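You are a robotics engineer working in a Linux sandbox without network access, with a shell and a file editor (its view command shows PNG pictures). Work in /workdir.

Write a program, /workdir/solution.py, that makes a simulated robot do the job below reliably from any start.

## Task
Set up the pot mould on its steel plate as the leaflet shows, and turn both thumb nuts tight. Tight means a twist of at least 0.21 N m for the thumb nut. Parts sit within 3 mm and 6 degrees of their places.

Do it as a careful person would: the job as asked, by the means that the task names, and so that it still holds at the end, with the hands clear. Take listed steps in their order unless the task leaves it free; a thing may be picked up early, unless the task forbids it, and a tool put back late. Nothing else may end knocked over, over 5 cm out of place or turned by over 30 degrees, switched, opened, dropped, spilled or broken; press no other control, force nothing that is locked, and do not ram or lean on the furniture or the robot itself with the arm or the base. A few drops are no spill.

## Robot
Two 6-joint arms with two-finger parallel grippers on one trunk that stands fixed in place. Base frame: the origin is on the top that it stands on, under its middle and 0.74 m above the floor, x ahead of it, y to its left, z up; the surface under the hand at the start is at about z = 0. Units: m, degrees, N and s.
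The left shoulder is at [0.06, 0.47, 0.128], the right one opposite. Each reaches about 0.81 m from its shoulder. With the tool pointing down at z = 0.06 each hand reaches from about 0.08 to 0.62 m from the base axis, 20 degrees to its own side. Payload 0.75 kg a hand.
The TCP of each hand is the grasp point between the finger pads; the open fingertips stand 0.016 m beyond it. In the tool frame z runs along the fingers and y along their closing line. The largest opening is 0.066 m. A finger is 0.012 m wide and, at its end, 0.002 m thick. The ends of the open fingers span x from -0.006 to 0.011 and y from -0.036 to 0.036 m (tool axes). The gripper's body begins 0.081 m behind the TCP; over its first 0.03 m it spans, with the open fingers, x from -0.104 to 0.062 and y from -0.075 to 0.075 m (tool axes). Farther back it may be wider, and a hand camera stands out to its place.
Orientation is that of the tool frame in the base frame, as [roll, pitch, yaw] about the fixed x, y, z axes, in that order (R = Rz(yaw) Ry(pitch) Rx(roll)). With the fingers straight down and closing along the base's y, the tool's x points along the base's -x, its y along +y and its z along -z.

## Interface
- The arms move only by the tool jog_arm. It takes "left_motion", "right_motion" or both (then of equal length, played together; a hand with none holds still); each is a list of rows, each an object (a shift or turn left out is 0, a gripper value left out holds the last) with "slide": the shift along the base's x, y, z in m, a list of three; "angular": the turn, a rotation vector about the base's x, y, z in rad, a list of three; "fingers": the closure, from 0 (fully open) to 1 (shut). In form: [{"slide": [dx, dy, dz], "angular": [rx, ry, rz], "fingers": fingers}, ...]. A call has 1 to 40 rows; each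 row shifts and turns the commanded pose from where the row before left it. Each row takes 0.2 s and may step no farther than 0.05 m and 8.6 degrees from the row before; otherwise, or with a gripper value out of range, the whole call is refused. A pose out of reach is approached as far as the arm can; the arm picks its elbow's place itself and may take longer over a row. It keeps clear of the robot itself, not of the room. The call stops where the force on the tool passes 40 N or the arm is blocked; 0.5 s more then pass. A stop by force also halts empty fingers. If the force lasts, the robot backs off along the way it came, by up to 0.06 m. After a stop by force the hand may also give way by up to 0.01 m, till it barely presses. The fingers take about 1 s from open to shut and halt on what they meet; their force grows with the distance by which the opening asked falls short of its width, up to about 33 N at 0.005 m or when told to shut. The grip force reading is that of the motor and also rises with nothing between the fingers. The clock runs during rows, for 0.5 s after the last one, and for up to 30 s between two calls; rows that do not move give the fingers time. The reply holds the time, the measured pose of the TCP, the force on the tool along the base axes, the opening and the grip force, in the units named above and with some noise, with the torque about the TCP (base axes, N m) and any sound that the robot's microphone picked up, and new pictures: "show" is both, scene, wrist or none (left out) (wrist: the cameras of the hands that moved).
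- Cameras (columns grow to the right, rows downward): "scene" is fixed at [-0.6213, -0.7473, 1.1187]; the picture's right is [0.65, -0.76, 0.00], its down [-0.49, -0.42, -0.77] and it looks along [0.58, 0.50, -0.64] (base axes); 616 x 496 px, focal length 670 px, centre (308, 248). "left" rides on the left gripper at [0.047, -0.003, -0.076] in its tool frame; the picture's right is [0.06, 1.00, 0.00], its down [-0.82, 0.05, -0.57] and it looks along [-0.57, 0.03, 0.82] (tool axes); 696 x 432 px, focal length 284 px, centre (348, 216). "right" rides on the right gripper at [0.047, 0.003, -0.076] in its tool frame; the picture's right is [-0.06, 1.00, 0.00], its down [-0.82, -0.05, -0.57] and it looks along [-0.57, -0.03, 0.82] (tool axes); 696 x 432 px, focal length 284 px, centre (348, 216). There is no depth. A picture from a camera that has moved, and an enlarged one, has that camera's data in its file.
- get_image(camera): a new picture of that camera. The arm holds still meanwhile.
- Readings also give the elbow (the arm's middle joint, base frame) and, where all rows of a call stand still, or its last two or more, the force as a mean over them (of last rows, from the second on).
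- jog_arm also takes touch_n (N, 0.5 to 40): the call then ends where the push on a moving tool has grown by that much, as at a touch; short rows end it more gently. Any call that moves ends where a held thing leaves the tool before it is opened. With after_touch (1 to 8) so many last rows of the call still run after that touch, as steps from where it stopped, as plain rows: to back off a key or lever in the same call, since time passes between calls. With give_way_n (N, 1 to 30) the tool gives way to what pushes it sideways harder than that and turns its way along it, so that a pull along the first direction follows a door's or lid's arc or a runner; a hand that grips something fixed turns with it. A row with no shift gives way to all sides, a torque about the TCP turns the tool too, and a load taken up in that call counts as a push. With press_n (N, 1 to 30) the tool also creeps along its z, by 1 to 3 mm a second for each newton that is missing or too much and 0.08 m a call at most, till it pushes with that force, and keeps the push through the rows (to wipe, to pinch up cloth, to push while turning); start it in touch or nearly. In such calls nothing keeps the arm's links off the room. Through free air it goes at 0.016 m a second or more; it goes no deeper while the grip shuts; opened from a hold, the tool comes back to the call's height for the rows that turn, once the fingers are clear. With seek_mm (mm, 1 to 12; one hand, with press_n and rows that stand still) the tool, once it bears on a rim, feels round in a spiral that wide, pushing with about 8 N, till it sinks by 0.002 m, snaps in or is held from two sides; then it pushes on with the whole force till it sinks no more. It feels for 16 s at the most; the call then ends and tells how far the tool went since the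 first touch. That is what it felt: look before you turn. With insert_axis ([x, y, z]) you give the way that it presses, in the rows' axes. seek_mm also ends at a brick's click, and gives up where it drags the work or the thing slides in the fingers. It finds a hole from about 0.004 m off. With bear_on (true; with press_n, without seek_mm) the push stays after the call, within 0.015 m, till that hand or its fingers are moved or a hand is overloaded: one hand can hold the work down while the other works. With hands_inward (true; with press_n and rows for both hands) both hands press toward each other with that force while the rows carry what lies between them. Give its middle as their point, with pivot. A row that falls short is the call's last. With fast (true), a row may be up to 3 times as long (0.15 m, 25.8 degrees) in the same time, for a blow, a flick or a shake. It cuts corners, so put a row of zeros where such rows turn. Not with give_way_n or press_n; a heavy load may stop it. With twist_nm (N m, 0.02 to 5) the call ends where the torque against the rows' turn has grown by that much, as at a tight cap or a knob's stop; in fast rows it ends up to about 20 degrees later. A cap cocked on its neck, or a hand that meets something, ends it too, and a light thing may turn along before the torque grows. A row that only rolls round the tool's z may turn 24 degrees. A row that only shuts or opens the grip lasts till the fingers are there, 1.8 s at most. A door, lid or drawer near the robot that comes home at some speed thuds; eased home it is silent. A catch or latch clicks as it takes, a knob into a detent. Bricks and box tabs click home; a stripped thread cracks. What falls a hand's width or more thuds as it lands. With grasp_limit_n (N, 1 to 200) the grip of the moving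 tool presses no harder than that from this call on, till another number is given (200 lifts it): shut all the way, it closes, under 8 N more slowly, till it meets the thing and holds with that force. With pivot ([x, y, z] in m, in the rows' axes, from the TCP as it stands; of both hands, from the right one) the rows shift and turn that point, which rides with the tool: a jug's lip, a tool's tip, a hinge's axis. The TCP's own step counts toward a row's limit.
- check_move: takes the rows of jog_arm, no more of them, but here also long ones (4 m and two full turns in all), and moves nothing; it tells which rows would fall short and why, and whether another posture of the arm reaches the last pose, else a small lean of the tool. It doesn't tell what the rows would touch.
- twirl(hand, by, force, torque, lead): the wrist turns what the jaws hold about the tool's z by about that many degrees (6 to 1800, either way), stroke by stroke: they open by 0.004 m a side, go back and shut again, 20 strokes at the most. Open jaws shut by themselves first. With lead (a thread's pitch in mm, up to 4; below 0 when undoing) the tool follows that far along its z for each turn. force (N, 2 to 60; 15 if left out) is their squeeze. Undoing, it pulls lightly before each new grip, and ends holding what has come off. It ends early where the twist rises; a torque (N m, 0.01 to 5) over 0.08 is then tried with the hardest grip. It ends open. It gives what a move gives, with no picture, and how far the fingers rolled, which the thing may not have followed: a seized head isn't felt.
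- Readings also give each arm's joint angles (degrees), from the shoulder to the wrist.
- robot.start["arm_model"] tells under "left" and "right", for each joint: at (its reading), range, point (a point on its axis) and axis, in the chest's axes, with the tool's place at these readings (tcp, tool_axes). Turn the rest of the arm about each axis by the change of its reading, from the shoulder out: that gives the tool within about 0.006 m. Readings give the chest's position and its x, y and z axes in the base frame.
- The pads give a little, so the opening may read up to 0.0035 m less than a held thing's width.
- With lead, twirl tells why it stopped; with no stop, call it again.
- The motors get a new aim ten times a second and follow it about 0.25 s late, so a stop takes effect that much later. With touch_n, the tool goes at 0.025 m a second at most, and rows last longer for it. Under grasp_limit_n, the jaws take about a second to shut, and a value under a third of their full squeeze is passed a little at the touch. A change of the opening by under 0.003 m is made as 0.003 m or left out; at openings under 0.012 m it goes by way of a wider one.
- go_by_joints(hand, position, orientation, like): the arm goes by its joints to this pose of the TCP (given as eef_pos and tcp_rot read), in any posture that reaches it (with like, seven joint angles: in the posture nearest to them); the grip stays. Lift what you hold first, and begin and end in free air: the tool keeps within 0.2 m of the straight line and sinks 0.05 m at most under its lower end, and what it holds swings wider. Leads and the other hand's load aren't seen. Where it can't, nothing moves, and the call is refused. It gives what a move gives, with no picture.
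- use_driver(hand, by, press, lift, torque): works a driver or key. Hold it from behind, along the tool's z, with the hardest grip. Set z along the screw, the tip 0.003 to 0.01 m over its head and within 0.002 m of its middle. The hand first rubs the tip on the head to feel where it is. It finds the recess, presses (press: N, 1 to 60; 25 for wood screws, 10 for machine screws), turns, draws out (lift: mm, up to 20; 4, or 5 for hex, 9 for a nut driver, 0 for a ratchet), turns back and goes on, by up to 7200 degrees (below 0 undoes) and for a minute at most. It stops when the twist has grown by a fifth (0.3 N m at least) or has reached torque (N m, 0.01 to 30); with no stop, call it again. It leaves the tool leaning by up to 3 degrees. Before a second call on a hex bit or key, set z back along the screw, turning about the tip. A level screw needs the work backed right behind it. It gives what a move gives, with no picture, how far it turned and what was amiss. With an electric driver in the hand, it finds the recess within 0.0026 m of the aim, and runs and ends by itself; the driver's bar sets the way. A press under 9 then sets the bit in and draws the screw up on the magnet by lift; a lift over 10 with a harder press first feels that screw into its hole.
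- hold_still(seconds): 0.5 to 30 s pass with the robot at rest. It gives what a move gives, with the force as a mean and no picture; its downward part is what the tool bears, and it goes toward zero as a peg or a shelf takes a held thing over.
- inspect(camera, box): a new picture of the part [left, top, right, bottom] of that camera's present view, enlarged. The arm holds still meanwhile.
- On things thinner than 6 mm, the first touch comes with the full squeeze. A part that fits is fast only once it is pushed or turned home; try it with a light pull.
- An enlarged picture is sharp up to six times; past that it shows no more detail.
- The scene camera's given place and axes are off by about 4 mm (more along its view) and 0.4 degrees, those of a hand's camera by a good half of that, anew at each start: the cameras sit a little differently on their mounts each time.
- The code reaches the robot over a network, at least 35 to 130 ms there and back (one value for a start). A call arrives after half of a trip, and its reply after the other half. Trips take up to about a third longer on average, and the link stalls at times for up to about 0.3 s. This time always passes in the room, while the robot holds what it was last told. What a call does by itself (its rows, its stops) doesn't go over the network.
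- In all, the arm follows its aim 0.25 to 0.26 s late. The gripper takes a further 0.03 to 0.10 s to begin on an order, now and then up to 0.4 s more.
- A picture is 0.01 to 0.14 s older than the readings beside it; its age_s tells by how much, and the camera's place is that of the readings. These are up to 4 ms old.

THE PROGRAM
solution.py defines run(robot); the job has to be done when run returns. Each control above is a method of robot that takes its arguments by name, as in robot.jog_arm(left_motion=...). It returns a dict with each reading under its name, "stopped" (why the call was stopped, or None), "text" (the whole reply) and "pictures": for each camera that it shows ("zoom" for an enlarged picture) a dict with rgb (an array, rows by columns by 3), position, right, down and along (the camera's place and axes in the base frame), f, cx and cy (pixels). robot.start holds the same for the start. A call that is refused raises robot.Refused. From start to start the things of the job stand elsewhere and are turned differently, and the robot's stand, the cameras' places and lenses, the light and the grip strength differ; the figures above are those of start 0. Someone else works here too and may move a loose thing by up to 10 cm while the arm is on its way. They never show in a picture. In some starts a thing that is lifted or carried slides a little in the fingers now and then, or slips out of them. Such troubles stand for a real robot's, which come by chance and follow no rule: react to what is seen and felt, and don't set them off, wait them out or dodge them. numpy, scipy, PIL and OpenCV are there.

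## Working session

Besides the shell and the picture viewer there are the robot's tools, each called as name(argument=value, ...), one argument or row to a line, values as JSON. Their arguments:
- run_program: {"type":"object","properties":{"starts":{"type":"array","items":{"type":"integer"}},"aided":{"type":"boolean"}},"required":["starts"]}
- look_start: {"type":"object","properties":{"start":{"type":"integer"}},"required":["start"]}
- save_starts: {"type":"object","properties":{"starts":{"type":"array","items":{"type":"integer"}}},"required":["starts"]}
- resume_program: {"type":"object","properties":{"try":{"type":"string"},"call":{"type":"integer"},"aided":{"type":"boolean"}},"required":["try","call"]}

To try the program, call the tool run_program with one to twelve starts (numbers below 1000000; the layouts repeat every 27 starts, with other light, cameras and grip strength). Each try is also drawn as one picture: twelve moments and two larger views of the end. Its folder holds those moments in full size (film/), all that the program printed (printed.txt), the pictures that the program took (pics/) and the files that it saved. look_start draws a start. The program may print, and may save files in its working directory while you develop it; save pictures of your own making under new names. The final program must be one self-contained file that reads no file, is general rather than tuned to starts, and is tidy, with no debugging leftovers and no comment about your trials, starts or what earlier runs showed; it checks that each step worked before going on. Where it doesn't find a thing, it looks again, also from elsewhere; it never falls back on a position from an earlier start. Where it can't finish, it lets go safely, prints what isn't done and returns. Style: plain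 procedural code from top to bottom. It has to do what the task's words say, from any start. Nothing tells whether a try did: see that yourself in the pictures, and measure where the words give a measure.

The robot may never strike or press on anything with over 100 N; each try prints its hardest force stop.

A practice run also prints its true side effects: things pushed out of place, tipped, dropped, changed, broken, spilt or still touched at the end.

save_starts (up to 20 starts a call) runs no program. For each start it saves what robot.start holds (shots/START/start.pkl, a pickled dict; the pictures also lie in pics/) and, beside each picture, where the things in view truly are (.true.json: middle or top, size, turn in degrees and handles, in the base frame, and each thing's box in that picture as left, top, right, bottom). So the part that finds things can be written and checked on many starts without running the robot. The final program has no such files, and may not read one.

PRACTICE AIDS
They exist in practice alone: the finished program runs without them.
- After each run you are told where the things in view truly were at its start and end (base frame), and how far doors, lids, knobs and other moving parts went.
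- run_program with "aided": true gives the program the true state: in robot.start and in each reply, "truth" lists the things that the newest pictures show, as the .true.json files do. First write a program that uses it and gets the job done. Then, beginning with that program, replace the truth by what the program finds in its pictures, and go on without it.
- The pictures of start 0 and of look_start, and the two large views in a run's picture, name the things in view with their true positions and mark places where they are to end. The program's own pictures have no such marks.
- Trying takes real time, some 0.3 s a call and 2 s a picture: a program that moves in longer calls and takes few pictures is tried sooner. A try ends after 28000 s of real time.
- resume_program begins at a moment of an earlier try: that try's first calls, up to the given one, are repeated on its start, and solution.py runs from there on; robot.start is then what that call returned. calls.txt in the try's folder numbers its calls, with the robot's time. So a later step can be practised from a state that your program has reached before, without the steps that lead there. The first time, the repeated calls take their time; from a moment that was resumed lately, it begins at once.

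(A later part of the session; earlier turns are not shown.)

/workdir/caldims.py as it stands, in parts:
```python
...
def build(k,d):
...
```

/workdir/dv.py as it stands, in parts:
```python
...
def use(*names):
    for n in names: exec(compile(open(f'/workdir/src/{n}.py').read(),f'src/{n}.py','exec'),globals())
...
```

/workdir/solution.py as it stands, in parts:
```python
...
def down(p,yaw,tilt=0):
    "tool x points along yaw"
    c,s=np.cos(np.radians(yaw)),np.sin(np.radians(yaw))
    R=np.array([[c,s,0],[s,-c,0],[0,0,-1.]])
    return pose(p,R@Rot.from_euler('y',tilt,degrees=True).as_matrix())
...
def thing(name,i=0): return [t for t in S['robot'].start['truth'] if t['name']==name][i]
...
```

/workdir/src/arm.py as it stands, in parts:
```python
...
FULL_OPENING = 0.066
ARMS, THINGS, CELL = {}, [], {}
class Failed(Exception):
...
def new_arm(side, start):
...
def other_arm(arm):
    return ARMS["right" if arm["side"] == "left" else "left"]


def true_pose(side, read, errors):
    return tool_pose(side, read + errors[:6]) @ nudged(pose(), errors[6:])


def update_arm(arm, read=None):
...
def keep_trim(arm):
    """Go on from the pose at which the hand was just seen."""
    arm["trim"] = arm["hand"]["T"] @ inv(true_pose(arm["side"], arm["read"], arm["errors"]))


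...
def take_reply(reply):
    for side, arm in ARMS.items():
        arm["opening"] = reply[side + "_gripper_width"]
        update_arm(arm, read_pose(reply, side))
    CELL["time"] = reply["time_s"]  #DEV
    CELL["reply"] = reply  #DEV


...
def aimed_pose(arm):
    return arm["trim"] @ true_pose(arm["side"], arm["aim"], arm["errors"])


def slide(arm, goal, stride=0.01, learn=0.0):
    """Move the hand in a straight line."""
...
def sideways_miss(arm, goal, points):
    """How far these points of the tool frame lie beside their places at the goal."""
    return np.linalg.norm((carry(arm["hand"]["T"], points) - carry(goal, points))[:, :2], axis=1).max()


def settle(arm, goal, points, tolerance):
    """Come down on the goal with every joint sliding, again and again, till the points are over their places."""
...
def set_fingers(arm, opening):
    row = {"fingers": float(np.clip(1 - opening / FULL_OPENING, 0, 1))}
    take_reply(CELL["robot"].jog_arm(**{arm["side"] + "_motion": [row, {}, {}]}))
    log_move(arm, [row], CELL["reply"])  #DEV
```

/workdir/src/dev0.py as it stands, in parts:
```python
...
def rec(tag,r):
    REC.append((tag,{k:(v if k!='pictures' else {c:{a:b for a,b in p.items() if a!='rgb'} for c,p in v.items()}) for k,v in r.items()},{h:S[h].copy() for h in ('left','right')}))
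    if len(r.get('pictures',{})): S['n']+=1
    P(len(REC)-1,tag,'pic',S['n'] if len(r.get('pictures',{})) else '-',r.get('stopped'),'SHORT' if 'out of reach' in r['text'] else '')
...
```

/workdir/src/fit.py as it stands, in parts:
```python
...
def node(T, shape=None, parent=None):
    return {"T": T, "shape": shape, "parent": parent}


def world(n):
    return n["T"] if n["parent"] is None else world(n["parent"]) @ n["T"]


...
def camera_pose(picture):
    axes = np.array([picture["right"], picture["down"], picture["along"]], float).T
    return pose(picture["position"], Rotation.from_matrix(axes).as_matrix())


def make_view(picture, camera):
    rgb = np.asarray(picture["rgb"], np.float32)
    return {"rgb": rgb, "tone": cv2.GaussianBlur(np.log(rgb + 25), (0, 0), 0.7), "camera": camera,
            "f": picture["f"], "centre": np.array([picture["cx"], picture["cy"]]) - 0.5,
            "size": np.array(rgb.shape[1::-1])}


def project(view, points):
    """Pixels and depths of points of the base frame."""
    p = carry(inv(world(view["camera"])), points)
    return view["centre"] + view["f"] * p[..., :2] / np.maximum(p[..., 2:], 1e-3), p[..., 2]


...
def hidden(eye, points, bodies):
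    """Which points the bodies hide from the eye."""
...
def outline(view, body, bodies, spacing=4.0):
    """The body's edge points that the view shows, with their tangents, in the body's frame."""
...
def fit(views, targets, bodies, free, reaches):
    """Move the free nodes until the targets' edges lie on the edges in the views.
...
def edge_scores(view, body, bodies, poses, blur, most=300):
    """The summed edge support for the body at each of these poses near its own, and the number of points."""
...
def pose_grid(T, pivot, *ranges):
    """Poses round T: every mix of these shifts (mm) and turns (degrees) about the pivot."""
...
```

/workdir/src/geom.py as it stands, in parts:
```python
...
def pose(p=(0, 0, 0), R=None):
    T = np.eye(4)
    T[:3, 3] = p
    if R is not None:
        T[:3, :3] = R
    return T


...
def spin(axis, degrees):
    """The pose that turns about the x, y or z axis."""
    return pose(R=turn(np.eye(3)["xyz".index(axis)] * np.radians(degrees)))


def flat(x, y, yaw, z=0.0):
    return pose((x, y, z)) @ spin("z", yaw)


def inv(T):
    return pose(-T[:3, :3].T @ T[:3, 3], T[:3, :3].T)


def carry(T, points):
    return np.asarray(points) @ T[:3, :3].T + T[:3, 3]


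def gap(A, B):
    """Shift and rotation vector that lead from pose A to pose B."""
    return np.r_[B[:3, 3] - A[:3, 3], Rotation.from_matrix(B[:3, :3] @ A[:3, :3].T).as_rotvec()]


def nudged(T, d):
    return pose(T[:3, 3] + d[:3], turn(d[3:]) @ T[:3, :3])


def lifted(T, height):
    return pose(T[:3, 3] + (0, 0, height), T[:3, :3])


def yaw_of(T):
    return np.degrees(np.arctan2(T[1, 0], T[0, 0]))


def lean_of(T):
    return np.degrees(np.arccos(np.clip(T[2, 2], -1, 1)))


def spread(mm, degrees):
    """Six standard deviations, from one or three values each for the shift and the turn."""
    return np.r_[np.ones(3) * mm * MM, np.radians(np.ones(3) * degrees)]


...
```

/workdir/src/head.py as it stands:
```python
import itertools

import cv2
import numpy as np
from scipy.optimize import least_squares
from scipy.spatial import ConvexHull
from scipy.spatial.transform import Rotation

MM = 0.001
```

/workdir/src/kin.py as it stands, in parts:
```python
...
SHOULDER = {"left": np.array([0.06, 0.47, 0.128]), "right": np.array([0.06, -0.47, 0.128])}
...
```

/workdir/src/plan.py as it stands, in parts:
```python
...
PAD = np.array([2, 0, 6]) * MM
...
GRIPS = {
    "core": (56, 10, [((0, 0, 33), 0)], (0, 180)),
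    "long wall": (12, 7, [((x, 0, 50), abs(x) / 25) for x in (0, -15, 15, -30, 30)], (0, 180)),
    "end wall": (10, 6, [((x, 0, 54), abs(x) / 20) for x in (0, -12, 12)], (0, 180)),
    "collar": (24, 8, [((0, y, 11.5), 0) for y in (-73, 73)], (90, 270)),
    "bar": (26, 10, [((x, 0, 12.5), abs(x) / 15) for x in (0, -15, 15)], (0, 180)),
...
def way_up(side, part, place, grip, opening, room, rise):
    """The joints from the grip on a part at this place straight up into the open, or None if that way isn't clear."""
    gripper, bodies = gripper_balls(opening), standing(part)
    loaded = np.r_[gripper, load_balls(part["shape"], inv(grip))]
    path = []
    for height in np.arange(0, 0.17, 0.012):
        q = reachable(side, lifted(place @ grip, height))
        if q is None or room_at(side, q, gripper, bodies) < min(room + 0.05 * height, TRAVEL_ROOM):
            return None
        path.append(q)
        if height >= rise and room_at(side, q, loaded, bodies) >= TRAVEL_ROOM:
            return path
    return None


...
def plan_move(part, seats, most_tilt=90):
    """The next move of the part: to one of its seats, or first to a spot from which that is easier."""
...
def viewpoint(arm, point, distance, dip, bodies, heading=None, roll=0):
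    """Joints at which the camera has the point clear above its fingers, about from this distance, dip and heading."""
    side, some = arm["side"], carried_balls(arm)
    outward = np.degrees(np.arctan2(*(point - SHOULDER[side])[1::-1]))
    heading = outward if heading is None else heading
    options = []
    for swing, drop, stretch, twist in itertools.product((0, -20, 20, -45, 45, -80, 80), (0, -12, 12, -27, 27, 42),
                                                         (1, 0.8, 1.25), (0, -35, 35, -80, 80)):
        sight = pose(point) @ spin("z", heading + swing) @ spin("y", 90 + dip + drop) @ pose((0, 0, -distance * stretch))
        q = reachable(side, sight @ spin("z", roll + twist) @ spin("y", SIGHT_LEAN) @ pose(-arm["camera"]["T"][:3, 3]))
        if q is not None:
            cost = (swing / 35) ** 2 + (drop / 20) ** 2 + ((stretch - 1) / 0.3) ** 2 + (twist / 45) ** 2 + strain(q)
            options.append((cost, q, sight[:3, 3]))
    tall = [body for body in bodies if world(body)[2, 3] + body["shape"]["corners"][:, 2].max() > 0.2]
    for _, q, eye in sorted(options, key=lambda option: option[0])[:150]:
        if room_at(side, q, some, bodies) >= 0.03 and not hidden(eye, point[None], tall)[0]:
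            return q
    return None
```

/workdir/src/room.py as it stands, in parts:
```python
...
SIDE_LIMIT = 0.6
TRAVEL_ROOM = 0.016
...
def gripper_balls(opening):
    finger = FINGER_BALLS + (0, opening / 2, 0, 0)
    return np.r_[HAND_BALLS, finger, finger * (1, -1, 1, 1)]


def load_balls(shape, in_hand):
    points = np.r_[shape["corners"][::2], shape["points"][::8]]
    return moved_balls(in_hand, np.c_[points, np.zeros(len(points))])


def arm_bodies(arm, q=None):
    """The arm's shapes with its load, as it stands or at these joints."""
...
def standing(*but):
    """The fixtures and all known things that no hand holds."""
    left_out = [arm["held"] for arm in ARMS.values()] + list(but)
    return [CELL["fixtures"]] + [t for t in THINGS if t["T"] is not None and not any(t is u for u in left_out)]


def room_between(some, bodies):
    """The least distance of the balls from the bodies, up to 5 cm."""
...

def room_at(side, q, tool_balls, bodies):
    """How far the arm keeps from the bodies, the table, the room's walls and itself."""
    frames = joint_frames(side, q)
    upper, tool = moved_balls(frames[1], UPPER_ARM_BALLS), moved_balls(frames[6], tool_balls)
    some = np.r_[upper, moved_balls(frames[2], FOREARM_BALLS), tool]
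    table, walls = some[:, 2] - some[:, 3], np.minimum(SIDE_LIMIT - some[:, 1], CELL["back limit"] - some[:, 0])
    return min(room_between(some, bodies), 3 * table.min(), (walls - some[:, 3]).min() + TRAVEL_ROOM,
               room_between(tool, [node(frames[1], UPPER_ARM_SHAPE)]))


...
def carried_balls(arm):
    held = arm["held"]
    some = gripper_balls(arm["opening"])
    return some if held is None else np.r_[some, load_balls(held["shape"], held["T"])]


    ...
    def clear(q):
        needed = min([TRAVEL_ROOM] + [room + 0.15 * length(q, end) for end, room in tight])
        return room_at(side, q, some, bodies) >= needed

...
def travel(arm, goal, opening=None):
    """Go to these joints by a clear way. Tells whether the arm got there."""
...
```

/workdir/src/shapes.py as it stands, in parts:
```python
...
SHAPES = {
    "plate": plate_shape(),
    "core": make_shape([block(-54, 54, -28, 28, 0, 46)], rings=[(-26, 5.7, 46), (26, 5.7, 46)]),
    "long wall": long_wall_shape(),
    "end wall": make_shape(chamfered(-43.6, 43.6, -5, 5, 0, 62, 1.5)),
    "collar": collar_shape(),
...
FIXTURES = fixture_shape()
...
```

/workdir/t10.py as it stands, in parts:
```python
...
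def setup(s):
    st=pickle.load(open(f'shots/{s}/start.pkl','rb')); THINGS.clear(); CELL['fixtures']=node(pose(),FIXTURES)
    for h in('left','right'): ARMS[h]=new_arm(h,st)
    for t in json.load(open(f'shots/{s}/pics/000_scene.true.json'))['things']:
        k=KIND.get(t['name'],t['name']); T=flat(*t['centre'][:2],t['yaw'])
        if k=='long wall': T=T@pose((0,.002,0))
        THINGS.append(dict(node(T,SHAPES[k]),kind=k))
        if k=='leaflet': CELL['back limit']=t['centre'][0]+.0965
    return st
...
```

```bash
cd /workdir
python3 - <<'E'
s=open('/workdir/src/room.py').read()
s=s.replace("table, walls = some[:, 2] - some[:, 3], np.minimum(SIDE_LIMIT - some[:, 1], CELL[\"back limit\"] - some[:, 0])\n    return min(room_between(some, bodies), 3 * table.min(), (walls - some[:, 3]).min() + TRAVEL_ROOM,",
"table = some[:, 2] - some[:, 3] - CELL[\"floor\"]\n    walls = np.minimum(SIDE_LIMIT - some[:, 1], CELL[\"back limit\"] - some[:, 0]) - some[:, 3]\n    return min(room_between(some, bodies), 3 * table.min(), walls.min() + TRAVEL_ROOM,")
open('/workdir/src/room.py','w').write(s)
s=open('/workdir/src/plan.py').read()
s=s.replace("loaded = np.r_[gripper, load_balls(part[\"shape\"], inv(grip))]","loaded = np.r_[gripper, gripper_balls(FULL_OPENING), load_balls(part[\"shape\"], inv(grip))]")
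s=s.replace("        if room_at(side, q, some, bodies) >= 0.03 and not","        if room_at(side, q, some, []) >= TRAVEL_ROOM and room_between(all_balls(side, q, some), bodies) >= 0.03 and not")
open('/workdir/src/plan.py','w').write(s)
E
python3 - <<'E'
s=open('/workdir/src/plan.py').read()
s=s.replace("        if room_at(side, q, some, []) >= TRAVEL_ROOM and room_between(all_balls(side, q, some), bodies) >= 0.03 and not hidden(eye, point[None], tall)[0]:",
"        if room_at(side, q, some, bodies, 0.015) >= TRAVEL_ROOM and not hidden(eye, point[None], tall)[0]:")
open('/workdir/src/plan.py','w').write(s)
s=open('/workdir/src/room.py').read()
s=s.replace('''def room_at(side, q, tool_balls, bodies):
    """How far the arm keeps from the bodies, the table, the room's walls and itself."""''','''def room_at(side, q, tool_balls, bodies, spare=0.0):
    """How far the arm keeps from the bodies (less the spare), the table, the room's walls and itself."""''')
s=s.replace("return min(room_between(some, bodies), 3","return min(room_between(some, bodies) - spare, 3")
open('/workdir/src/room.py','w').write(s)
E
sed -i "s/CELL\['fixtures'\]=node(pose(),FIXTURES)/CELL['fixtures']=node(pose(),FIXTURES); CELL['floor']=0/" t10.py
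cat > src/see.py <<'E'
# ---------------------------------------------------------------- looking and measuring

ERROR_SPREAD = np.r_[np.radians([0.7, 0.7, 0.7, 3, 3, 3]), spread(1, 0.3)]
HAND_SPREAD = spread(1.2, 0.3)


def ranged(reach, step):
    return np.arange(-round(reach / step), round(reach / step) + 1) * step


def all_bodies():
    return standing() + [body for arm in ARMS.values() for body in arm_bodies(arm)]


def middle_of(thing):
    return carry(world(thing), thing["shape"]["middle"])


def corners_of(*things):
    return np.concatenate([carry(world(thing), thing["shape"]["corners"]) for thing in things])


def snap(name, points=None):
    """A new view by this camera, enlarged round the points where that is worth it."""
    lens = CELL["lenses"][name]
    size = lens["size"]
    pixels = np.array([(0, 0), size]) if points is None else np.clip(project(lens, points)[0], 0, size)
    half = size * max(((np.ptp(pixels, axis=0) + 24) / size).max(), 1 / 5) / 2
    if half[0] > 0.42 * size[0]:
        picture = CELL["robot"].get_image(camera=name)["pictures"][name]
    else:
        middle = np.clip((pixels.min(0) + pixels.max(0)) / 2, half, size - half)
        box = [int(edge) for edge in np.r_[middle - half, middle + half]]
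        picture = CELL["robot"].inspect(camera=name, box=box)["pictures"]["zoom"]
    if name in ARMS:
        update_arm(ARMS[name], camera_pose(picture) @ inv(ARMS[name]["given mount"]))
    return make_view(picture, lens["camera"])


def fit_mount(arm, views):
    """Find where the camera really sits from the fingers' edges in its views."""
    fingers, shifts = list(arm["fingers"].values()), ranged(6, 1)
    arm["camera"]["T"] = arm["given mount"]
    hand = arm["hand"]["T"]
    grid = pose_grid(pose(), np.zeros(3), shifts, shifts, shifts, [0], [0], [0])
    scores = sum(edge_scores(view, finger, [], hand @ grid @ finger["T"], 2)[0] for finger in fingers for view in views)
    arm["camera"]["T"] = inv(grid[scores.argmax()]) @ arm["given mount"]
    result = fit(views, fingers, [], [(arm["camera"], arm["given mount"], spread(2.5, 0.02))], [1, 0.6, 0.4])
    log("mount", arm["side"], fmt(gap(arm["given mount"], arm["camera"]["T"])), result[1].round(2))  #DEV


def sight_plate(arm, view, doubt):
    """Find the hand's pose from the plate in its view, if it is off by up to doubt degrees, and keep the sighting."""
    hand, plate, bodies = arm["hand"], CELL["plate"], all_bodies()
    angles = ranged(doubt, 0.7)
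    grid = pose_grid(pose(), world(arm["camera"])[:3, 3], [0], [0], [0], angles, angles, ranged(doubt, 1.5))
    scores = edge_scores(view, plate, bodies, grid @ plate["T"], 3, 200)[0]
    hand["T"] = inv(grid[scores.argmax()]) @ hand["T"]
    covariance, share, count = fit([view], [plate], bodies, [(hand, hand["T"], spread(15, 3))], [8, 5, 3, 2, 1.5])
    log("sight", arm["side"], np.degrees(arm["read"]).round(), fmt(gap(true_pose(arm["side"], arm["read"], arm["errors"]), hand["T"])), share.round(2), count)  #DEV
    keep(view, [plate], "sight")  #DEV
    if share[0] > 0.55 and count[0] > 120:
        weights = np.linalg.cholesky(np.linalg.inv(4 * covariance + np.diag(spread(0.3, 0.06) ** 2))).T
        CELL["sightings"].append((arm["side"], arm["read"], inv(plate["T"]) @ hand["T"], weights))
        solve_errors()
    update_arm(arm)


def solve_errors():
    """Find the joints' errors and the plate's place that best explain all sightings."""
    sigma, first = np.r_[ERROR_SPREAD, ERROR_SPREAD, 0.02, 0.02, 0.05], CELL["plate"]["T"]

    def unpack(z):
        x = z * sigma
        return {"left": x[:12], "right": x[12:24]}, nudged(first, np.array([x[24], x[25], 0, 0, 0, x[26]]))

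    def misfit(z):
        errors, plate = unpack(z)
        misses = np.array([weights @ gap(plate @ seen, true_pose(side, read, errors[side]))
                           for side, read, seen, weights in CELL["sightings"]])
        return np.r_[z, (misses / (1 + (misses ** 2).sum(1, keepdims=True) / 60) ** 0.25).ravel()]

    result = least_squares(misfit, np.r_[np.r_[ARMS["left"]["errors"], ARMS["right"]["errors"]] / sigma[:24], 0, 0, 0],
                           method="lm", ftol=1e-4)
    errors, CELL["plate"]["T"] = unpack(result.x)
    CELL["misfit"] = np.linalg.norm(result.fun[27:].reshape(-1, 6), axis=1).round(1)  #DEV
    for side, arm in ARMS.items():
        arm["errors"] = errors[side]
        update_arm(arm)


def calibrate(arm):
    """Learn the arm's errors by looking at the plate from several sides."""
    side, views = arm["side"], []
    for distance, dip, swing, roll in ((0.3, 55, 0, 0), (0.27, 70, 25, 55), (0.27, 70, -25, -55), (0.33, 38, 35, -25),
                                       (0.33, 38, -35, 25), (0.24, 88, 0, 0), (0.26, 50, 0, 85), (0.26, 50, 0, -85),
                                       (0.35, 60, 15, 30), (0.35, 60, -15, -30)):
        seen = sum(sighting[0] == side for sighting in CELL["sightings"])
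        if seen >= 6:
            break
        point = carry(CELL["plate"]["T"], (0, 0, 0.02))
        heading = np.degrees(np.arctan2(*(point - SHOULDER[side])[1::-1])) + swing
        q = viewpoint(arm, point, distance, dip, standing() + arm_bodies(other_arm(arm)), heading, roll)
        if q is not None and travel(arm, q):
            views.append(snap(side))
            if len(views) in (1, 3):
                fit_mount(arm, views)
            sight_plate(arm, views[-1], 9 if seen < 2 else 4)
    if sum(sighting[0] == side for sighting in CELL["sightings"]) < 3:
        raise Failed(f"the {side} hand's camera doesn't show the plate clearly")


def search_near(views, thing, shifts, turns, blur=2):
    """Put the thing at the likeliest of the poses round its own."""
    bodies, T = all_bodies(), world(thing)
    grid = pose_grid(T, middle_of(thing), shifts, shifts, [0], [0], [0], turns)
    best = grid[sum(edge_scores(view, thing, bodies, grid, blur)[0] for view in views).argmax()]
    thing["T"] = thing["T"] @ inv(T) @ best


def look_at_part(arm, part):
    """Measure a standing part from the hand above it. Tells whether it is there."""
    hand = arm["hand"]
    views = [snap(arm["side"], corners_of(part) + 0.012 * np.sign(corners_of(part) - middle_of(part)))]
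    before = part["T"]
    search_near(views, part, ranged(8, 1), ranged(6, 1.5))
    free = [(part, part["T"], spread((5, 5, 0.3), (0.2, 0.2, 4))), (hand, hand["T"], HAND_SPREAD)]
    _, share, count = fit(views, [part], all_bodies(), free, [2, 1.2, 0.8])
    log("  look", part["kind"], fmt(gap(before, part["T"])), "hand", fmt(gap(free[1][1], hand["T"])), share.round(2), count)  #DEV
    keep(views[0], [part], "look")  #DEV
    if share[0] > 0.5 and count[0] > 30:
        keep_trim(arm)
        return True
    part["T"] = before
    update_arm(arm)
    return False


def look_at_work(arm, part, doubt, wide=False):
    """Measure the part and the hand against the mould, with both hands' cameras. Tells whether the part is there.

    doubt holds six standard deviations for the part, in the frame that it hangs on."""
    watcher, plate = other_arm(arm), CELL["plate"]
    fixed = [plate] + [thing for thing in THINGS if thing["parent"] is plate and thing is not part]
    near_plate = np.linalg.norm((middle_of(part) - middle_of(plate))[:2]) < 0.125
    around = corners_of(part, plate) if near_plate else corners_of(part)
    views = [snap(arm["side"]), snap(watcher["side"], around)]
    if part["shape"]["radius"] < 0.04:
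        around = middle_of(part) + 0.035 * np.r_[np.eye(3), -np.eye(3)]
        views += [snap(arm["side"], around), snap(watcher["side"], around)]
    before, bodies = part["T"], all_bodies()
    free = [(a["hand"], a["hand"]["T"], HAND_SPREAD) for a in (arm, watcher)]
    if near_plate:
        fit(views[:2], fixed, bodies, free, [3, 2])
    if wide:
        hand = arm["hand"]["T"]
        grid = pose_grid(part["T"], PAD, ranged(8, 1), [0], ranged(10, 1), [0], ranged(14, 1), [0])
        part["T"] = grid[sum(edge_scores(view, part, bodies, hand @ grid, 2, 120)[0] for view in views).argmax()]
    free.append((part, part["T"], doubt))
    covariance, share, count = fit(views, [part] + fixed * int(near_plate), bodies, free, [2, 1.2, 0.8])
    log("  work", part["kind"], fmt(gap(before, part["T"])), "hand", fmt(gap(free[0][1], arm["hand"]["T"])), share.round(2), count, "sd", fmt(np.sqrt(np.diag(covariance))[12:]))  #DEV
    for view in views: keep(view, [part] + fixed, "work")  #DEV
    for a in (arm, watcher):
        keep_trim(a)
    return share[0] > 0.45 and count[0] > 30
E
cat > src/job.py <<'E'
# ---------------------------------------------------------------- moving one part

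IN_HAND_SPREAD = spread((3, 1, 3), (1, 4, 1))
TIPS = np.array([(-8, 0, 16), (12, 0, 16)]) * MM
# The height over the plate's foot at which each kind first meets the mould on its way down.
ENTRY = {"core": 0.022, "long wall": 0.016, "end wall": 0.072, "collar": 0.072, "bar": 0.102, "pin": 0.086, "nut": 0.102}


def hang(thing, parent):
    thing["T"], thing["parent"] = (pose() if parent is None else inv(world(parent))) @ world(thing), parent


def height_of(thing):
    return thing["shape"]["corners"][:, 2].max()


def foot_of(part):
    """The ends of the part's foot, in the frame that it hangs on."""
    reach = part["shape"]["corners"][:, 0].max() if part["kind"] not in ("pin", "nut") else 0
    return carry(part["T"], [(-0.85 * reach, 0, 0), (0.85 * reach, 0, 0)])


def make_way(arm, bodies):
    """Take the arm to a resting posture clear of these bodies."""
    inward = -1 if arm["side"] == "left" else 1
    for waist, shoulder, elbow, bend in itertools.product((15, 0, 35, -20), (-18, -5, -35), (85, 65, 105), (100, 70)):
        q = np.radians([inward * waist, shoulder, elbow, 0, bend, 0])
        if room_at(arm["side"], q, carried_balls(arm), standing() + bodies, 0.025) >= TRAVEL_ROOM and travel(arm, q):
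            return
    raise Failed(f"the {arm['side']} arm finds no clear way")


def post_watcher(arm, point, stops):
    """Bring the other hand to where it sees the point and is clear of this arm at each of the stops."""
    watcher = other_arm(arm)
    planned = [body for q in stops for body in arm_bodies(arm, q)]
    q = viewpoint(watcher, point, 0.27, 35, standing() + planned + arm_bodies(arm))
    if q is None or not travel(watcher, q):
        make_way(arm, arm_bodies(watcher))
        q = viewpoint(watcher, point, 0.27, 35, standing() + planned + arm_bodies(arm))
        if q is None or not travel(watcher, q):
            make_way(watcher, planned)


def take(arm, part, plan):
    """Grip the part and lift it. Tells whether the hand has it."""
    grip, planned_at = plan["grip"], world(part)
    if not travel(arm, plan["up"][-1], FULL_OPENING):
        return False
    if not look_at_part(arm, part):
        part["T"] = None
        return False
    change = gap(planned_at, world(part))
    if np.linalg.norm(change[:3]) > 0.005 or abs(change[5]) > 0.1:
        return False
    goal = world(part) @ grip
    depth = height_of(part) - carry(grip, TIPS)[:, 2].min()
    set_fingers(arm, plan["opening"])
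    slide(arm, lifted(goal, depth + 0.016), learn=1.0)
    settle(arm, lifted(goal, depth + 0.006), TIPS, 0.0007)
    slide(arm, goal, 0.004)
    log("  at grip", fmt(gap(goal, arm["hand"]["T"])))  #DEV
    set_fingers(arm, 0)
    log("  gripped", arm["opening"], fmt(gap(goal, arm["hand"]["T"])))  #DEV
    top = lifted(goal, 0.012 * (len(plan["up"]) - 1))
    if abs(arm["opening"] - GRIPS[part["kind"]][0] * MM + 0.001) > 0.004:
        set_fingers(arm, plan["opening"])
        slide(arm, top)
        return False
    hang(part, arm["hand"])
    part["T"] = nudged(inv(grip), gap(inv(grip), part["T"]) * (1, 0, 1, 0, 1, 0))
    arm["held"] = part
    slide(arm, lifted(goal, 0.015), 0.004)
    slide(arm, top, learn=1.0)
    log("  lifted", arm["opening"], fmt(gap(top, arm["hand"]["T"])))  #DEV
    return True


def lower(arm, goal, step=0.005):
    """Go down to the goal in steps, till something holds the hand up. Gives how far above the goal it ends."""
    start = aimed_pose(arm)
    d = gap(start, goal)
    count = int(abs(d[2]) / step) + 1
    for k in range(1, count + 1):
        aim = nudged(start, d * k / count)
        went = slide(arm, aim, 0.003)
        log("   lower", f"{(aim[2, 3] - goal[2, 3]) * 1e3:.1f}", fmt(gap(aim, arm["hand"]["T"])), CELL["reply"][arm["side"] + "_wrist_force"])  #DEV
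        if not went or arm["hand"]["T"][2, 3] - aim[2, 3] > 0.004:
            break
    return arm["hand"]["T"][2, 3] - goal[2, 3]


def let_go(arm, part, rise):
    width, release = np.array(GRIPS[part["kind"]][:2]) * MM
    hang(part, None)
    arm["held"] = None
    set_fingers(arm, width + release)
    start = aimed_pose(arm)
    slide(arm, lifted(start, 0.03), 0.004)
    slide(arm, lifted(start, rise), learn=1.0)


def line_up(arm, part, place, tolerance):
    """Hold the part just at this place, by sight."""
    for attempt in range(4):
        goal = place @ inv(part["T"])
        if attempt == 0:
            slide(arm, lifted(goal, 0.01), learn=1.0)
        settle(arm, goal, foot_of(part), tolerance)
        if not look_at_work(arm, part, IN_HAND_SPREAD):
            return False
        miss = sideways_miss(arm, place @ inv(part["T"]), foot_of(part))
        log("  line up", fmt(gap(place, world(part))), f"miss {miss * 1e3:.2f}")  #DEV
        if miss < tolerance * (1.3 + 0.3 * attempt):
            break
    return True


def put(arm, part, plan):
    """Carry the part to the plan's end and set it there."""
    end, kind, plate = plan["end"], part["kind"], CELL["plate"]
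    if not travel(arm, plan["down"][-1]):
        raise Failed(f"no clear way to carry the {kind}")
    look_at_work(arm, part, IN_HAND_SPREAD, True)
    entry = ENTRY[kind] if plan["seated"] else 0.0
    inward = pose((0, 0.001 * (kind == "long wall" and plan["seated"]), 0))
    line_up(arm, part, lifted(end, entry + 0.004 - end[2, 3]) @ inward, 0.0005 if plan["seated"] else 0.002)
    goal = end @ inv(part["T"])
    if kind == "long wall" and plan["seated"]:
        lower(arm, lifted(end, 0.003) @ inward @ inv(part["T"]))
        slide(arm, lifted(goal, 0.003), 0.002)
    if kind == "nut" and plan["seated"]:
        screw_down(arm, part, end)
    else:
        short = lower(arm, lifted(goal, -0.002)) - 0.002
        log("  short", round(short * 1e3, 1))  #DEV
    let_go(arm, part, 0.012 * (len(plan["down"]) - 1))
    part["T"] = end
    look_at_work(arm, part, spread(2, 2))
    log("  RESULT", kind, fmt(gap(pose(), inv(end) @ part["T"])))  #DEV
    if plan["seated"]:
        hang(part, plate)


def screw_down(arm, part, end):
    goal = end @ inv(part["T"])
    lower(arm, lifted(goal, 0.016 - 0.004), 0.002)
    look_at_work(arm, part, IN_HAND_SPREAD)
    log("  nut at", fmt(gap(end, world(part))))  #DEV
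    for k in range(8):
        reply = CELL["robot"].twirl(hand=arm["side"], by=900, force=20, torque=0.3, lead=1.25)
        take_reply(reply)
        log(reply["text"].split("time_s")[0], [l for l in reply["text"].split("\n") if not l.startswith(("left_", "right_"))], fmt(gap(goal, arm["hand"]["T"])))
        keep(snap(other_arm(arm)["side"], carry(end, 0.035 * np.r_[np.eye(3), -np.eye(3)])), [], "twirl")
    arm["aim"] = arm["command"] = arm["read"]


def seats_for(kind):
    """The free seats for this kind, in the base frame."""
    seats = {"core": [flat(0, 0, yaw, 0.01) for yaw in (0, 180)],
             "long wall": [spin("z", yaw) @ flat(0, -0.0466, 0, 0.01) for yaw in (0, 180)],
             "end wall": [flat(x, 0, yaw, 0.01) for x in (-0.066, 0.066) for yaw in (90, 270)],
             "collar": [flat(0, 0, yaw, 0.039) for yaw in (0, 180)],
             "bar": [flat(0, 0, yaw, 0.072) for yaw in (0, 180)],
             "pin": [flat(x, 0, yaw, 0.041) for x in (-0.026, 0.026) for yaw in range(0, 360, 30)],
             "nut": [flat(x, 0, yaw, 0.086) for x in (-0.108, 0.108) for yaw in range(0, 360, 45)]}[kind]
    taken = [thing["T"] for thing in THINGS if thing["kind"] == kind and thing["parent"] is CELL["plate"]]
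    return [CELL["plate"]["T"] @ seat for seat in seats if all(np.linalg.norm(gap(seat, T)[:2]) > 0.02 for T in taken)]


def install(kind):
    """Put every part of this kind in its seat."""
    for _ in range(8):
        loose = [thing for thing in THINGS if thing["kind"] == kind and thing["parent"] is None]
        if not loose:
            return
        if any(part["T"] is None for part in loose):
            survey()
        plans = [(plan_move(part, seats_for(kind), 5 if kind == "nut" else 90), part) for part in loose]
        plans = [(plan, part) for plan, part in plans if plan]
        if not plans:
            raise Failed(f"no hand can bring the {kind} to its seat")
        plan, part = min(plans, key=lambda pair: pair[0]["cost"])
        arm = ARMS[plan["side"]]
        log("PLAN", kind, plan["side"], "seated" if plan["seated"] else "transfer", f"tilt {180 - lean_of(plan['grip']):.0f} cost {plan['cost']:.1f}", world(part)[:3, 3].round(3), plan["end"][:3, 3].round(3))  #DEV
        point = plan["end"][:3, 3] * (1, 1, 0) + (0, 0, 0.02 + ENTRY[kind] * 0.7 * plan["seated"])
        post_watcher(arm, point, [plan[way][k] for way in ("up", "down") for k in (0, -1)])
        if take(arm, part, plan):
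            put(arm, part, plan)
    raise Failed(f"the {kind} doesn't go into its seat")


def run(robot):
    start = robot.start
    THINGS.clear()
    CELL.update({"robot": robot, "fixtures": node(pose(), FIXTURES), "floor": 0.12, "sightings": []})
    ARMS.update({side: new_arm(side, start) for side in SHOULDER})
    cameras = {"scene": node(camera_pose(start["pictures"]["scene"])), **{side: ARMS[side]["camera"] for side in ARMS}}
    CELL["lenses"] = {name: make_view(start["pictures"][name], cameras[name]) for name in cameras}
    try:
        first_look()
        for arm in ARMS.values():
            make_way(other_arm(arm), arm_bodies(arm))
            calibrate(arm)
        log("calibrated", CELL["misfit"], CELL["plate"]["T"][:3, 3].round(4), yaw_of(CELL["plate"]["T"]), [np.degrees(a["errors"][:6]).round(1) for a in ARMS.values()])  #DEV
        survey()
        CELL["floor"] = 0.0
        for kind in ("core", "long wall", "end wall", "collar", "bar", "pin", "nut"):
            install(kind)
    except Failed as trouble:
        print("Not done:", trouble)
E
cat > src/dev.py <<'E'
import pickle, time
LOG=open('log.txt','w'); KEPT=[0]
def log(*a): print(f"[{CELL.get('time',0):.0f}]",*a,file=LOG,flush=True)
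def fmt(d): return ' '.join(f'{x:5.1f}' for x in d[:3]*1e3)+' /'+' '.join(f'{x:5.1f}' for x in np.degrees(d[3:]))
def log_move(arm,rows,reply):
    odd=[l for l in reply['text'].split('\n') if not l.startswith(('left_','right_','time_s','chest','stops so far','hardest press')) and 'joints allow' not in l]
    if odd: log('  !!',arm['side'],len(rows),odd)
def keep(view,targets,tag):
    im=np.clip(view['rgb'],0,255).astype(np.uint8).copy(); bodies=all_bodies(); cols=((0,255,0),(255,0,255),(0,255,255),(255,255,0))
    for k,t in enumerate(targets):
        pts,tan=outline(view,t,bodies)
        if len(pts):
            for a in np.round(project(view,carry(world(t),pts))[0]).astype(int): im[a[1],a[0]]=cols[min(k,1)]
    KEPT[0]+=1; cv2.imwrite(f'k{KEPT[0]:03d}_{tag}.png',im[...,::-1]); LOG.write(f'k{KEPT[0]} ')
E
cat > src/aid.py <<'E'
KIND={'mould plate':'plate','mould core':'core','clamp bar':'bar','drain pin':'pin','thumb nut':'nut','pin holder':'holder'}
def truth_pose(t):
    T=flat(*t['centre'][:2],t['yaw'])
    return T@pose((0,.002,0)) if t['name']=='long wall' else T@spin('z',22.5) if t['name']=='thumb nut' and 0 else T
def first_look():
    for t in CELL['robot'].start['truth']:
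        k=KIND.get(t['name'],t['name']); THINGS.append(dict(node(truth_pose(t),SHAPES[k]),kind=k))
        if k=='leaflet': CELL['back limit']=t['centre'][0]+.0965
        if k=='plate': CELL['plate']=THINGS[-1]
def survey():
    if all(t['T'] is not None for t in THINGS): return
    truth=CELL['robot'].get_image(camera='scene')['truth']
    for t in THINGS:
        if t['T'] is None:
            c=[x for x in truth if KIND.get(x['name'],x['name'])==t['kind']]
            c=[x for x in c if all(u['T'] is None or u['kind']!=t['kind'] or np.linalg.norm(world(u)[:2,3]-x['centre'][:2])>.008 for u in THINGS)]
            log('SURVEY',t['kind'],c)
            if not c: raise Failed('lost')
            t['T']=truth_pose(c[0])
E
cat > build.sh <<'E'
#!/bin/bash
cd /workdir/src
case $1 in
 aid) cat head.py geom.py fit.py shapes.py kin.py arm.py room.py plan.py see.py aid.py job.py dev.py > ../solution.py;;
 dev) cat head.py geom.py fit.py shapes.py kin.py arm.py room.py plan.py see.py find.py job.py dev.py > ../solution.py;;
esac
python3 -m py_compile ../solution.py
E
chmod +x build.sh; ./build.sh aid
```

```text
(no output)
```

run_program(
  starts=[11],
  aided=true,
)

```text
start 11: the program ran to its end; ended at 733 s after 356 calls; force stops 0; side effects: none; picture: runs/011_start11/film.png
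truly, at the start (base frame, m): mould plate middle [0.277, 0.006, 0.051], turned -92.0 degrees; mould core middle [0.021, -0.242, 0.023], turned 112.0 degrees; long wall middle [0.049, 0.252, 0.031], turned 159.0 degrees; end wall middle [0.267, 0.332, 0.031], turned -105.0 degrees; long wall middle [0.193, 0.291, 0.031], turned -87.0 degrees; end wall middle [0.395, 0.103, 0.031], turned -87.0 degrees; collar middle [0.437, -0.304, 0.006], turned -173.0 degrees; clamp bar middle [0.146, -0.018, 0.007], turned -97.0 degrees; drain pin middle [0.264, 0.2, 0.03], turned 138.0 degrees; drain pin middle [0.443, -0.039, 0.03], turned 81.0 degrees; thumb nut middle [0.373, 0.206, 0.009], turned -10.0 degrees; thumb nut middle [0.494, -0.067, 0.009], turned -25.0 degrees; leaflet middle [0.541, 0.234, 0.133], turned -90.0 degrees; pin holder middle [0.368, 0.355, 0.011], turned -90.0 degrees
truly, at the end (base frame, m): mould plate middle [0.277, 0.006, 0.051], turned -92.0 degrees; mould core middle [0.277, 0.006, 0.033], turned 88.0 degrees; long wall middle [0.337, 0.002, 0.047], turned 88.0 degrees; end wall middle [0.288, 0.072, 0.041], turned 178.0 degrees; long wall middle [0.213, 0.008, 0.028], turned -92.0 degrees; end wall middle [0.284, -0.059, 0.041], turned -1.0 degrees; collar middle [0.247, 0.007, 0.051], turned -92.0 degrees; clamp bar middle [0.277, 0.006, 0.098], turned -92.0 degrees; drain pin middle [0.264, 0.2, 0.03], turned 138.0 degrees; drain pin middle [0.443, -0.039, 0.03], turned 81.0 degrees; thumb nut middle [0.373, 0.206, 0.009], turned -10.0 degrees; thumb nut middle [0.494, -0.067, 0.009], turned -25.0 degrees; leaflet middle [0.541, 0.234, 0.133], turned -90.0 degrees; pin holder middle [0.368, 0.355, 0.011], turned -90.0 degrees
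Not done: no hand can bring the pin to its seat
```

```bash
cd /workdir; head -95 runs/011_start11/log.txt | cut -c1-190
```

```text
[6] mount left   2.4   1.3  -2.0 /  0.0   0.0  -0.0 [1.   0.96]
[6] sight left [-63.  -5. 102.  -2.  59.   2.]   1.8   9.1  -2.5 /  0.4   5.1   3.4 [0.96] [451.]
k1 [11] sight left [-78.  21.  68.  18.  82.  19.]   0.5   0.5   0.0 /  0.2  -0.1   0.2 [0.97] [379.]
k2 [15] mount left   2.3   1.3  -2.0 /  0.0   0.0  -0.0 [1.   0.99]
[15] sight left [-55.  20.  70. -11.  81. -14.]   0.7  -0.9   0.4 /  0.3   0.1   0.1 [0.89] [430.]
k3 [19] sight left [-100.  -12.  120.   50.   55. -109.]   0.9   1.0   0.8 / -0.3  -0.2  -0.3 [0.97] [417.]
k4 [24] sight left [ -33.   -9.  117.  -42.   57. -248.]   0.4   1.0  -0.4 / -0.0   0.3   0.1 [0.98] [418.]
k5 [33]   !! left 84 ['left hand out of reach, approached as far as the arm can: row 37 (row 37: joint 6 at its end (1 is at the shoulder); short by 0.002 m and 7.0 degrees)']
[40] sight left [-67.  30.  58.   3.  86.   5.]   0.3   0.4  -0.4 / -0.1  -0.0  -0.0 [1.] [458.]
k6 [49] mount right  -2.4   5.3  -0.3 /  0.0  -0.0  -0.0 [1. 1.]
[49] sight right [ 67.  -6. 103.   0.  59.  -1.] -19.6  -4.8   1.1 /  1.5   1.4  -2.3 [0.95] [442.]
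k7 [52] sight right [55. 22. 68. 13. 84. 16.]   0.7  -1.4  -1.7 / -0.0   0.2  -0.0 [0.93] [406.]
k8 [57] mount right  -2.4   5.3  -0.3 /  0.0  -0.0  -0.0 [1. 1.]
[57] sight right [ 76.  23.  64. -15.  87. -19.]   0.3  -0.5  -0.5 /  0.2   0.1   0.0 [0.98] [375.]
k9 [61] sight right [  34.   -9.  116.   41.   59. -109.]   2.2  -1.3   0.2 / -0.2   0.2  -0.1 [0.88] [444.]
k10 [66] sight right [  99.  -12.  120.  -46.   55. -251.]   0.2  -0.8   1.0 /  0.2   0.3   0.2 [0.91] [574.]
k11 [74]   !! right 83 ['right hand out of reach, approached as far as the arm can: row 36 (row 36: joint 6 at its end (1 is at the shoulder); short by 0.001 m and 4.0 degrees)']
[82] sight right [65. 32. 54. -0. 91. -1.]   0.5  -0.6  -0.3 /  0.2   0.0   0.1 [0.97] [464.]
k12 [82] calibrated [1.  1.  1.1 1.7 1.4 1.  0.9 1.  0.7 1.4 1.4 1. ] [0.274 0.007 0.   ] -91.37074454534981 [array([ 1.7, -0.2,  0.2, -3. ,  2.8, -2.4]), array([-0. , -0.2,  0.1,  1.4, -0.5
[82] PLAN core right seated tilt 0 cost 0.0 [ 0.021 -0.242  0.   ] [0.274 0.007 0.01 ]
[90]   look core  -1.2  -1.4   0.0 / -0.1  -0.0   0.9 hand   0.0  -0.0  -0.0 /  0.1   0.0   0.0 [1.] [229.]
k13 [96]    settle  -0.4  -0.9   0.1 /  0.1  -0.1   0.5 miss 0.98
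[98]    settle   0.6   0.3   0.2 / -0.1  -0.1  -0.0 miss 0.72
[101]   at grip  -0.8  -0.2  -0.2 / -0.1  -0.1  -0.2
[102]   gripped 0.0554  -0.7  -0.3  -0.2 / -0.1  -0.1  -0.1
[106]   lifted 0.0554  -0.5   0.3  -2.5 / -0.2  -0.0   0.2
[110]   work core  -0.3  -0.2  -0.4 /  0.4   0.1   0.3 hand  -0.0  -0.8  -0.8 /  0.0   0.0   0.1 [0.96 0.96] [468. 754.] sd   0.1   0.1   0.1 /  0.1   0.1   0.1
k14 k15 [116]    settle   1.6   0.8   0.9 / -0.2  -0.2   0.0 miss 1.83
[119]    settle  -1.9  -1.0  -3.7 / -0.3   0.4   0.1 miss 2.53
[123]    settle   0.1   0.3  -1.8 /  0.0  -0.0   0.1 miss 0.61
[123]   work core   0.1   0.0  -0.1 / -0.0   0.0   0.1 hand  -0.1   0.6   0.3 / -0.0   0.0  -0.1 [0.96 0.94] [453. 804.] sd   0.1   0.1   0.1 /  0.1   0.1   0.1
k16 k17 [123]   line up  -2.0   0.1  -1.4 / -0.1  -0.0  -0.0 miss 2.01
[126]    settle   0.1  -0.4   0.5 /  0.2   0.0  -0.1 miss 0.31
[126]   work core   0.0   0.0  -0.0 /  0.0   0.0  -0.0 hand   0.0  -0.4  -0.0 / -0.0   0.0  -0.0 [0.96 0.94] [452. 808.] sd   0.1   0.1   0.1 /  0.1   0.1   0.1
k18 k19 [126]   line up  -2.0  -1.0   0.6 /  0.1  -0.0  -0.1 miss 2.26
[130]    settle   0.2   0.6   2.6 /  0.1   0.1   0.1 miss 0.85
[134]    settle  -0.3  -0.6  -1.3 / -0.2  -0.1   0.1 miss 0.79
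[137]    settle   0.2   0.4  -0.5 / -0.1  -0.2  -0.3 miss 0.71
[140]    settle   0.7   0.4  -0.8 /  0.2   0.0   0.0 miss 0.93
[144]    settle  -0.4  -0.2  -1.5 / -0.1   0.0   0.0 miss 0.50
[144]   work core  -0.0   0.0   0.0 / -0.0  -0.0   0.0 hand   0.1   0.2  -0.1 /  0.0   0.0  -0.0 [0.97 0.94] [455. 844.] sd   0.1   0.1   0.1 /  0.1   0.1   0.1
k20 k21 [144]   line up  -2.3  -0.6  -1.6 / -0.0   0.1   0.0 miss 2.36
[147]    settle   0.0  -0.1   1.3 /  0.0  -0.0   0.0 miss 0.43
[147]   work core   0.0   0.0  -0.0 / -0.1   0.0   0.0 hand  -0.3   0.1  -0.1 / -0.0   0.0   0.0 [0.96 0.93] [455. 807.] sd   0.1   0.1   0.1 /  0.1   0.1   0.1
k22 k23 [147]   line up  -2.3  -0.6   1.3 /  0.0   0.1   0.0 miss 2.43
[149]    lower 13.5  -0.0   0.5   1.5 /  0.0   0.0   0.1 [0.1, -0.4, 2.8]
[150]    lower 9.0   0.7   0.6   3.5 /  0.1  -0.3   0.1 [1.3, 0.5, 5.7]
[152]    lower 4.5   1.2   0.3   2.5 /  0.1  -0.2  -0.0 [2.5, 3.4, 3.5]
[153]    lower 0.0   1.4   0.1   2.1 / -0.0  -0.1  -0.0 [3.4, 2.0, 5.4]
[153]   short 0.1
[159]   work core  -0.2   0.4   0.3 / -0.0  -0.4  -0.0 hand   0.1   0.0   0.7 / -0.0  -0.0   0.0 [0.99 0.94] [ 464. 1122.] sd   0.1   0.2   0.1 /  0.1   0.1   0.1
k24 k25 [159]   RESULT core   0.3   0.2   0.3 / -0.4   0.0  -0.0
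[159] PLAN long wall left seated tilt 10 cost 0.2 [0.195 0.291 0.   ] [0.227 0.008 0.01 ]
[166]   look long wall  -7.5  -1.2   0.0 /  0.1  -0.4   0.4 hand  -0.0   0.0  -0.8 / -0.2   1.0  -0.0 [0.59] [824.]
k26 [166] PLAN long wall left seated tilt 10 cost 0.2 [0.187 0.29  0.   ] [0.227 0.008 0.01 ]
[171]   look long wall   0.7   0.3   0.0 /  0.0  -0.2   0.1 hand   0.0  -0.0  -0.5 / -0.1   0.4  -0.0 [0.53] [724.]
k27 [178]    settle  -0.5  -1.1  -0.0 / -0.2  -0.1   0.0 miss 1.24
[180]    settle   0.8  -0.2   0.7 /  0.2   0.0  -0.3 miss 0.84
[183]    settle  -0.1   0.7  -0.4 /  0.0  -0.1   0.0 miss 0.67
[186]   at grip  -0.1   1.1   0.5 /  0.2  -0.2   0.3
[187]   gripped 0.0113  -0.3   1.4  -0.2 /  0.3  -0.1   0.3
[191]   lifted 0.0113   1.1   0.1  -0.2 / -0.2  -0.0  -0.1
[195]   work long wall   0.9   0.2   0.1 /  0.1   0.1   0.1 hand  -1.0   0.4  -0.6 /  0.1  -0.3   0.1 [0.64 0.98 0.87] [1074.  749.  277.] sd   0.2   0.1   0.2 /  0.1   0.2   0.0
k28 k29 [202]    settle  -0.8  -0.1  -0.2 / -0.3  -0.0  -0.0 miss 0.83
[205]    settle   0.7  -0.7   1.0 / -0.0  -0.1  -0.3 miss 1.36
[209]    settle  -0.2  -0.4   1.8 / -0.1   0.1  -0.0 miss 0.60
[209]   work long wall  -0.2  -0.2   0.1 /  0.2  -0.1   0.1 hand  -0.0  -0.1   0.3 / -0.0   0.1   0.0 [0.65 0.96 0.87] [1155.  656.  300.] sd   0.2   0.1   0.1 /  0.1   0.1   0.0
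k30 k31 [209]   line up   1.1  -1.1   1.9 / -0.2   0.4  -0.1 miss 1.64
[212]    settle  -0.8   0.4  -1.0 /  0.1   0.1  -0.1 miss 1.14
[216]    settle   0.3   0.1   0.7 /  0.1   0.1  -0.1 miss 0.35
[216]   work long wall   0.0   0.0   0.0 / -0.1   0.0   0.0 hand  -0.1   0.1  -0.1 /  0.0  -0.0  -0.0 [0.66 0.95 0.86] [1154.  665.  298.] sd   0.2   0.1   0.1 /  0.1   0.1   0.0
k32 k33 [216]   line up   2.2  -0.2   0.8 /  0.1   0.0  -0.2 miss 2.47
[220]    settle  -0.7  -0.9   1.4 / -0.0  -0.2   0.3 miss 1.30
[223]    settle   1.4   0.3  -0.3 / -0.1   0.1  -0.0 miss 1.23
[226]    settle   0.2   0.5  -1.1 / -0.1  -0.1  -0.1 miss 0.51
[226]   work long wall  -0.0   0.1  -0.0 / -0.1  -0.0   0.0 hand   0.1  -0.0  -0.0 /  0.0  -0.0   0.0 [0.66 0.95 0.85] [1143.  665.  300.] sd   0.2   0.1   0.1 /  0.1   0.1   0.0
k34 k35 [226]   line up   2.5  -0.1  -0.8 / -0.2  -0.1  -0.2 miss 2.73
[230]    settle  -0.4   0.5  -2.0 / -0.1   0.0  -0.1 miss 0.68
[233]    settle   0.4  -0.2   2.4 / -0.1  -0.1  -0.1 miss 0.81
[237]    settle   0.4   0.0  -1.2 /  0.3   0.1   0.2 miss 0.54
[237]   work long wall  -0.0   0.1   0.0 / -0.1   0.0  -0.0 hand  -0.1   0.1   0.1 /  0.0   0.0  -0.0 [0.67 0.96 0.85] [1155.  657.  294.] sd   0.2   0.1   0.1 /  0.1   0.1   0.0
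k36 k37 [237]   line up   2.2  -0.2  -1.0 /  0.2   0.0   0.1 miss 2.34
[239]    lower 3.5   0.2   0.6   0.4 /  0.4   0.1   0.2 [1.1, -6.2, 5.1]
[240]    lower 0.0   0.0   0.7   0.6 /  0.3   0.0   0.1 [1.1, -6.5, 5.5]
[243]    lower 0.0  -0.0   0.6   2.6 /  0.2  -0.1   0.2 [3.5, -14.8, 13.6]
[243]   short 0.6
[250]   work long wall   1.6  -0.0   0.8 /  0.2  -0.1   0.4 hand   0.1   0.4  -0.3 / -0.1   0.0  -0.2 [0.61 0.93 0.84] [1251.  844.  396.] sd   0.1   0.2   0.2 /  0.1   0.1   0.1
k38 k39 [250]   RESULT long wall  -0.0   1.6   0.8 /  0.1   0.2   0.4
[250] PLAN long wall left seated tilt 36 cost 2.8 [0.048 0.25  0.   ] [0.321 0.006 0.01 ]
[257]   look long wall  -5.8  -2.8  -0.0 / -0.0   0.0   0.6 hand   0.2  -0.1   0.0 /  0.1  -0.1  -0.0 [0.57] [587.]
k40 [257] PLAN long wall left seated tilt 28 cost 2.4 [ 0.043  0.247 -0.   ] [0.321 0.006 0.01 ]
[262]   look long wall  -1.0   0.6   0.1 / -0.3   0.1  -0.1 hand   0.1  -0.0  -1.0 /  0.6  -0.3   0.0 [0.52] [608.]
k41 [268]    settle   0.7   1.7   0.2 / -0.3   0.2  -0.0 miss 1.80
[270]    settle  -0.2  -1.1   0.3 / -0.0  -0.3   0.4 miss 1.17
[273]    settle  -1.2  -0.7   0.0 / -0.1   0.1  -0.2 miss 1.42
```

```bash
cd /workdir; cat > t8.py <<'E'
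import dv; dv.use('kin')
from dv import *
np.set_printoptions(precision=2,suppress=True,linewidth=200)
def read(r,h): return pose(r[h+'_eef_pos'],Rotation.from_euler('xyz',r[h+'_tcp_rot'],degrees=True).as_matrix())
R=pickle.load(open('runs/008_start10/rec.pkl','rb'))
for h in('left','right'):
    M=[inv(read(r,h))@camera_pose(r['pictures'][h]) for t,r,c in R if h in r.get('pictures',{})]
    for m in M[:8]: print(h,fmt(gap(M[0],m)))
E
python3 t8.py; ls runs/011_start11 | head -30; ls runs/011_start11/pics | head; sed -n 1,12p runs/011_start11/calls.txt | cut -c1-200; cat runs/011_start11/pics/$(ls runs/011_start11/pics | grep json | sed -n 12p)
```

```text
left   0.00   0.00   0.00   0.00   0.00   0.00
left  -0.76   0.82   0.29   0.18  -0.03  -0.05
left  -0.21   1.32   0.57   0.25  -0.16  -0.04
left  -0.96   0.87   0.42   0.20  -0.06  -0.06
left  -0.89   0.76  -0.06   0.25  -0.02  -0.00
left  -1.06   0.82  -0.10   0.21  -0.03  -0.03
left  -0.74   0.82   0.03   0.25  -0.07   0.03
left  -0.85   0.87   0.29   0.22  -0.06   0.00
right   0.00   0.00   0.00   0.00   0.00   0.00
right  -0.30  -0.03  -0.04   0.02  -0.00   0.04
right  -0.60   0.96   0.11   0.08  -0.14   0.02
right  -1.72   1.25  -0.43   0.16  -0.15   0.07
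right  -0.43   0.01  -0.01   0.07  -0.02   0.00
right  -0.11   0.37   0.14   0.03  -0.06   0.07
right  -0.28   0.44  -0.14   0.05  -0.02   0.03
right   0.02   0.19  -0.24   0.05   0.01   0.01
calls.txt
film
film.png
k001_sight.png
k002_sight.png
k003_sight.png
k004_sight.png
k005_sight.png
k006_sight.png
k007_sight.png
k008_sight.png
k009_sight.png
k010_sight.png
k011_sight.png
k012_sight.png
k013_look.png
k014_work.png
k015_work.png
k016_work.png
k017_work.png
k018_work.png
k019_work.png
k020_work.png
k021_work.png
k022_work.png
k023_work.png
k024_work.png
k025_work.png
k026_look.png
k027_look.png
000_left.json
000_left.png
000_right.json
000_right.png
000_scene.json
000_scene.png
004_left.json
004_left.png
006_left.json
006_left.png
1 3.2 s jog_arm
2 6.5 s jog_arm
3 6.5 s get_image
4 10.6 s jog_arm
5 10.6 s get_image
6 14.8 s jog_arm
7 14.9 s get_image
8 19.1 s jog_arm
9 19.1 s get_image
10 24.4 s jog_arm
11 24.4 s get_image
12 33.0 s jog_arm
{"position": [0.2115, -0.0555, 0.2761], "right": [-0.9594, -0.0185, -0.2813], "down": [-0.1837, 0.798, 0.5739], "along": [0.2139, 0.6023, -0.7691], "f": 284.3, "cx": 348.0, "cy": 216.0, "age_s": 0.04}
```

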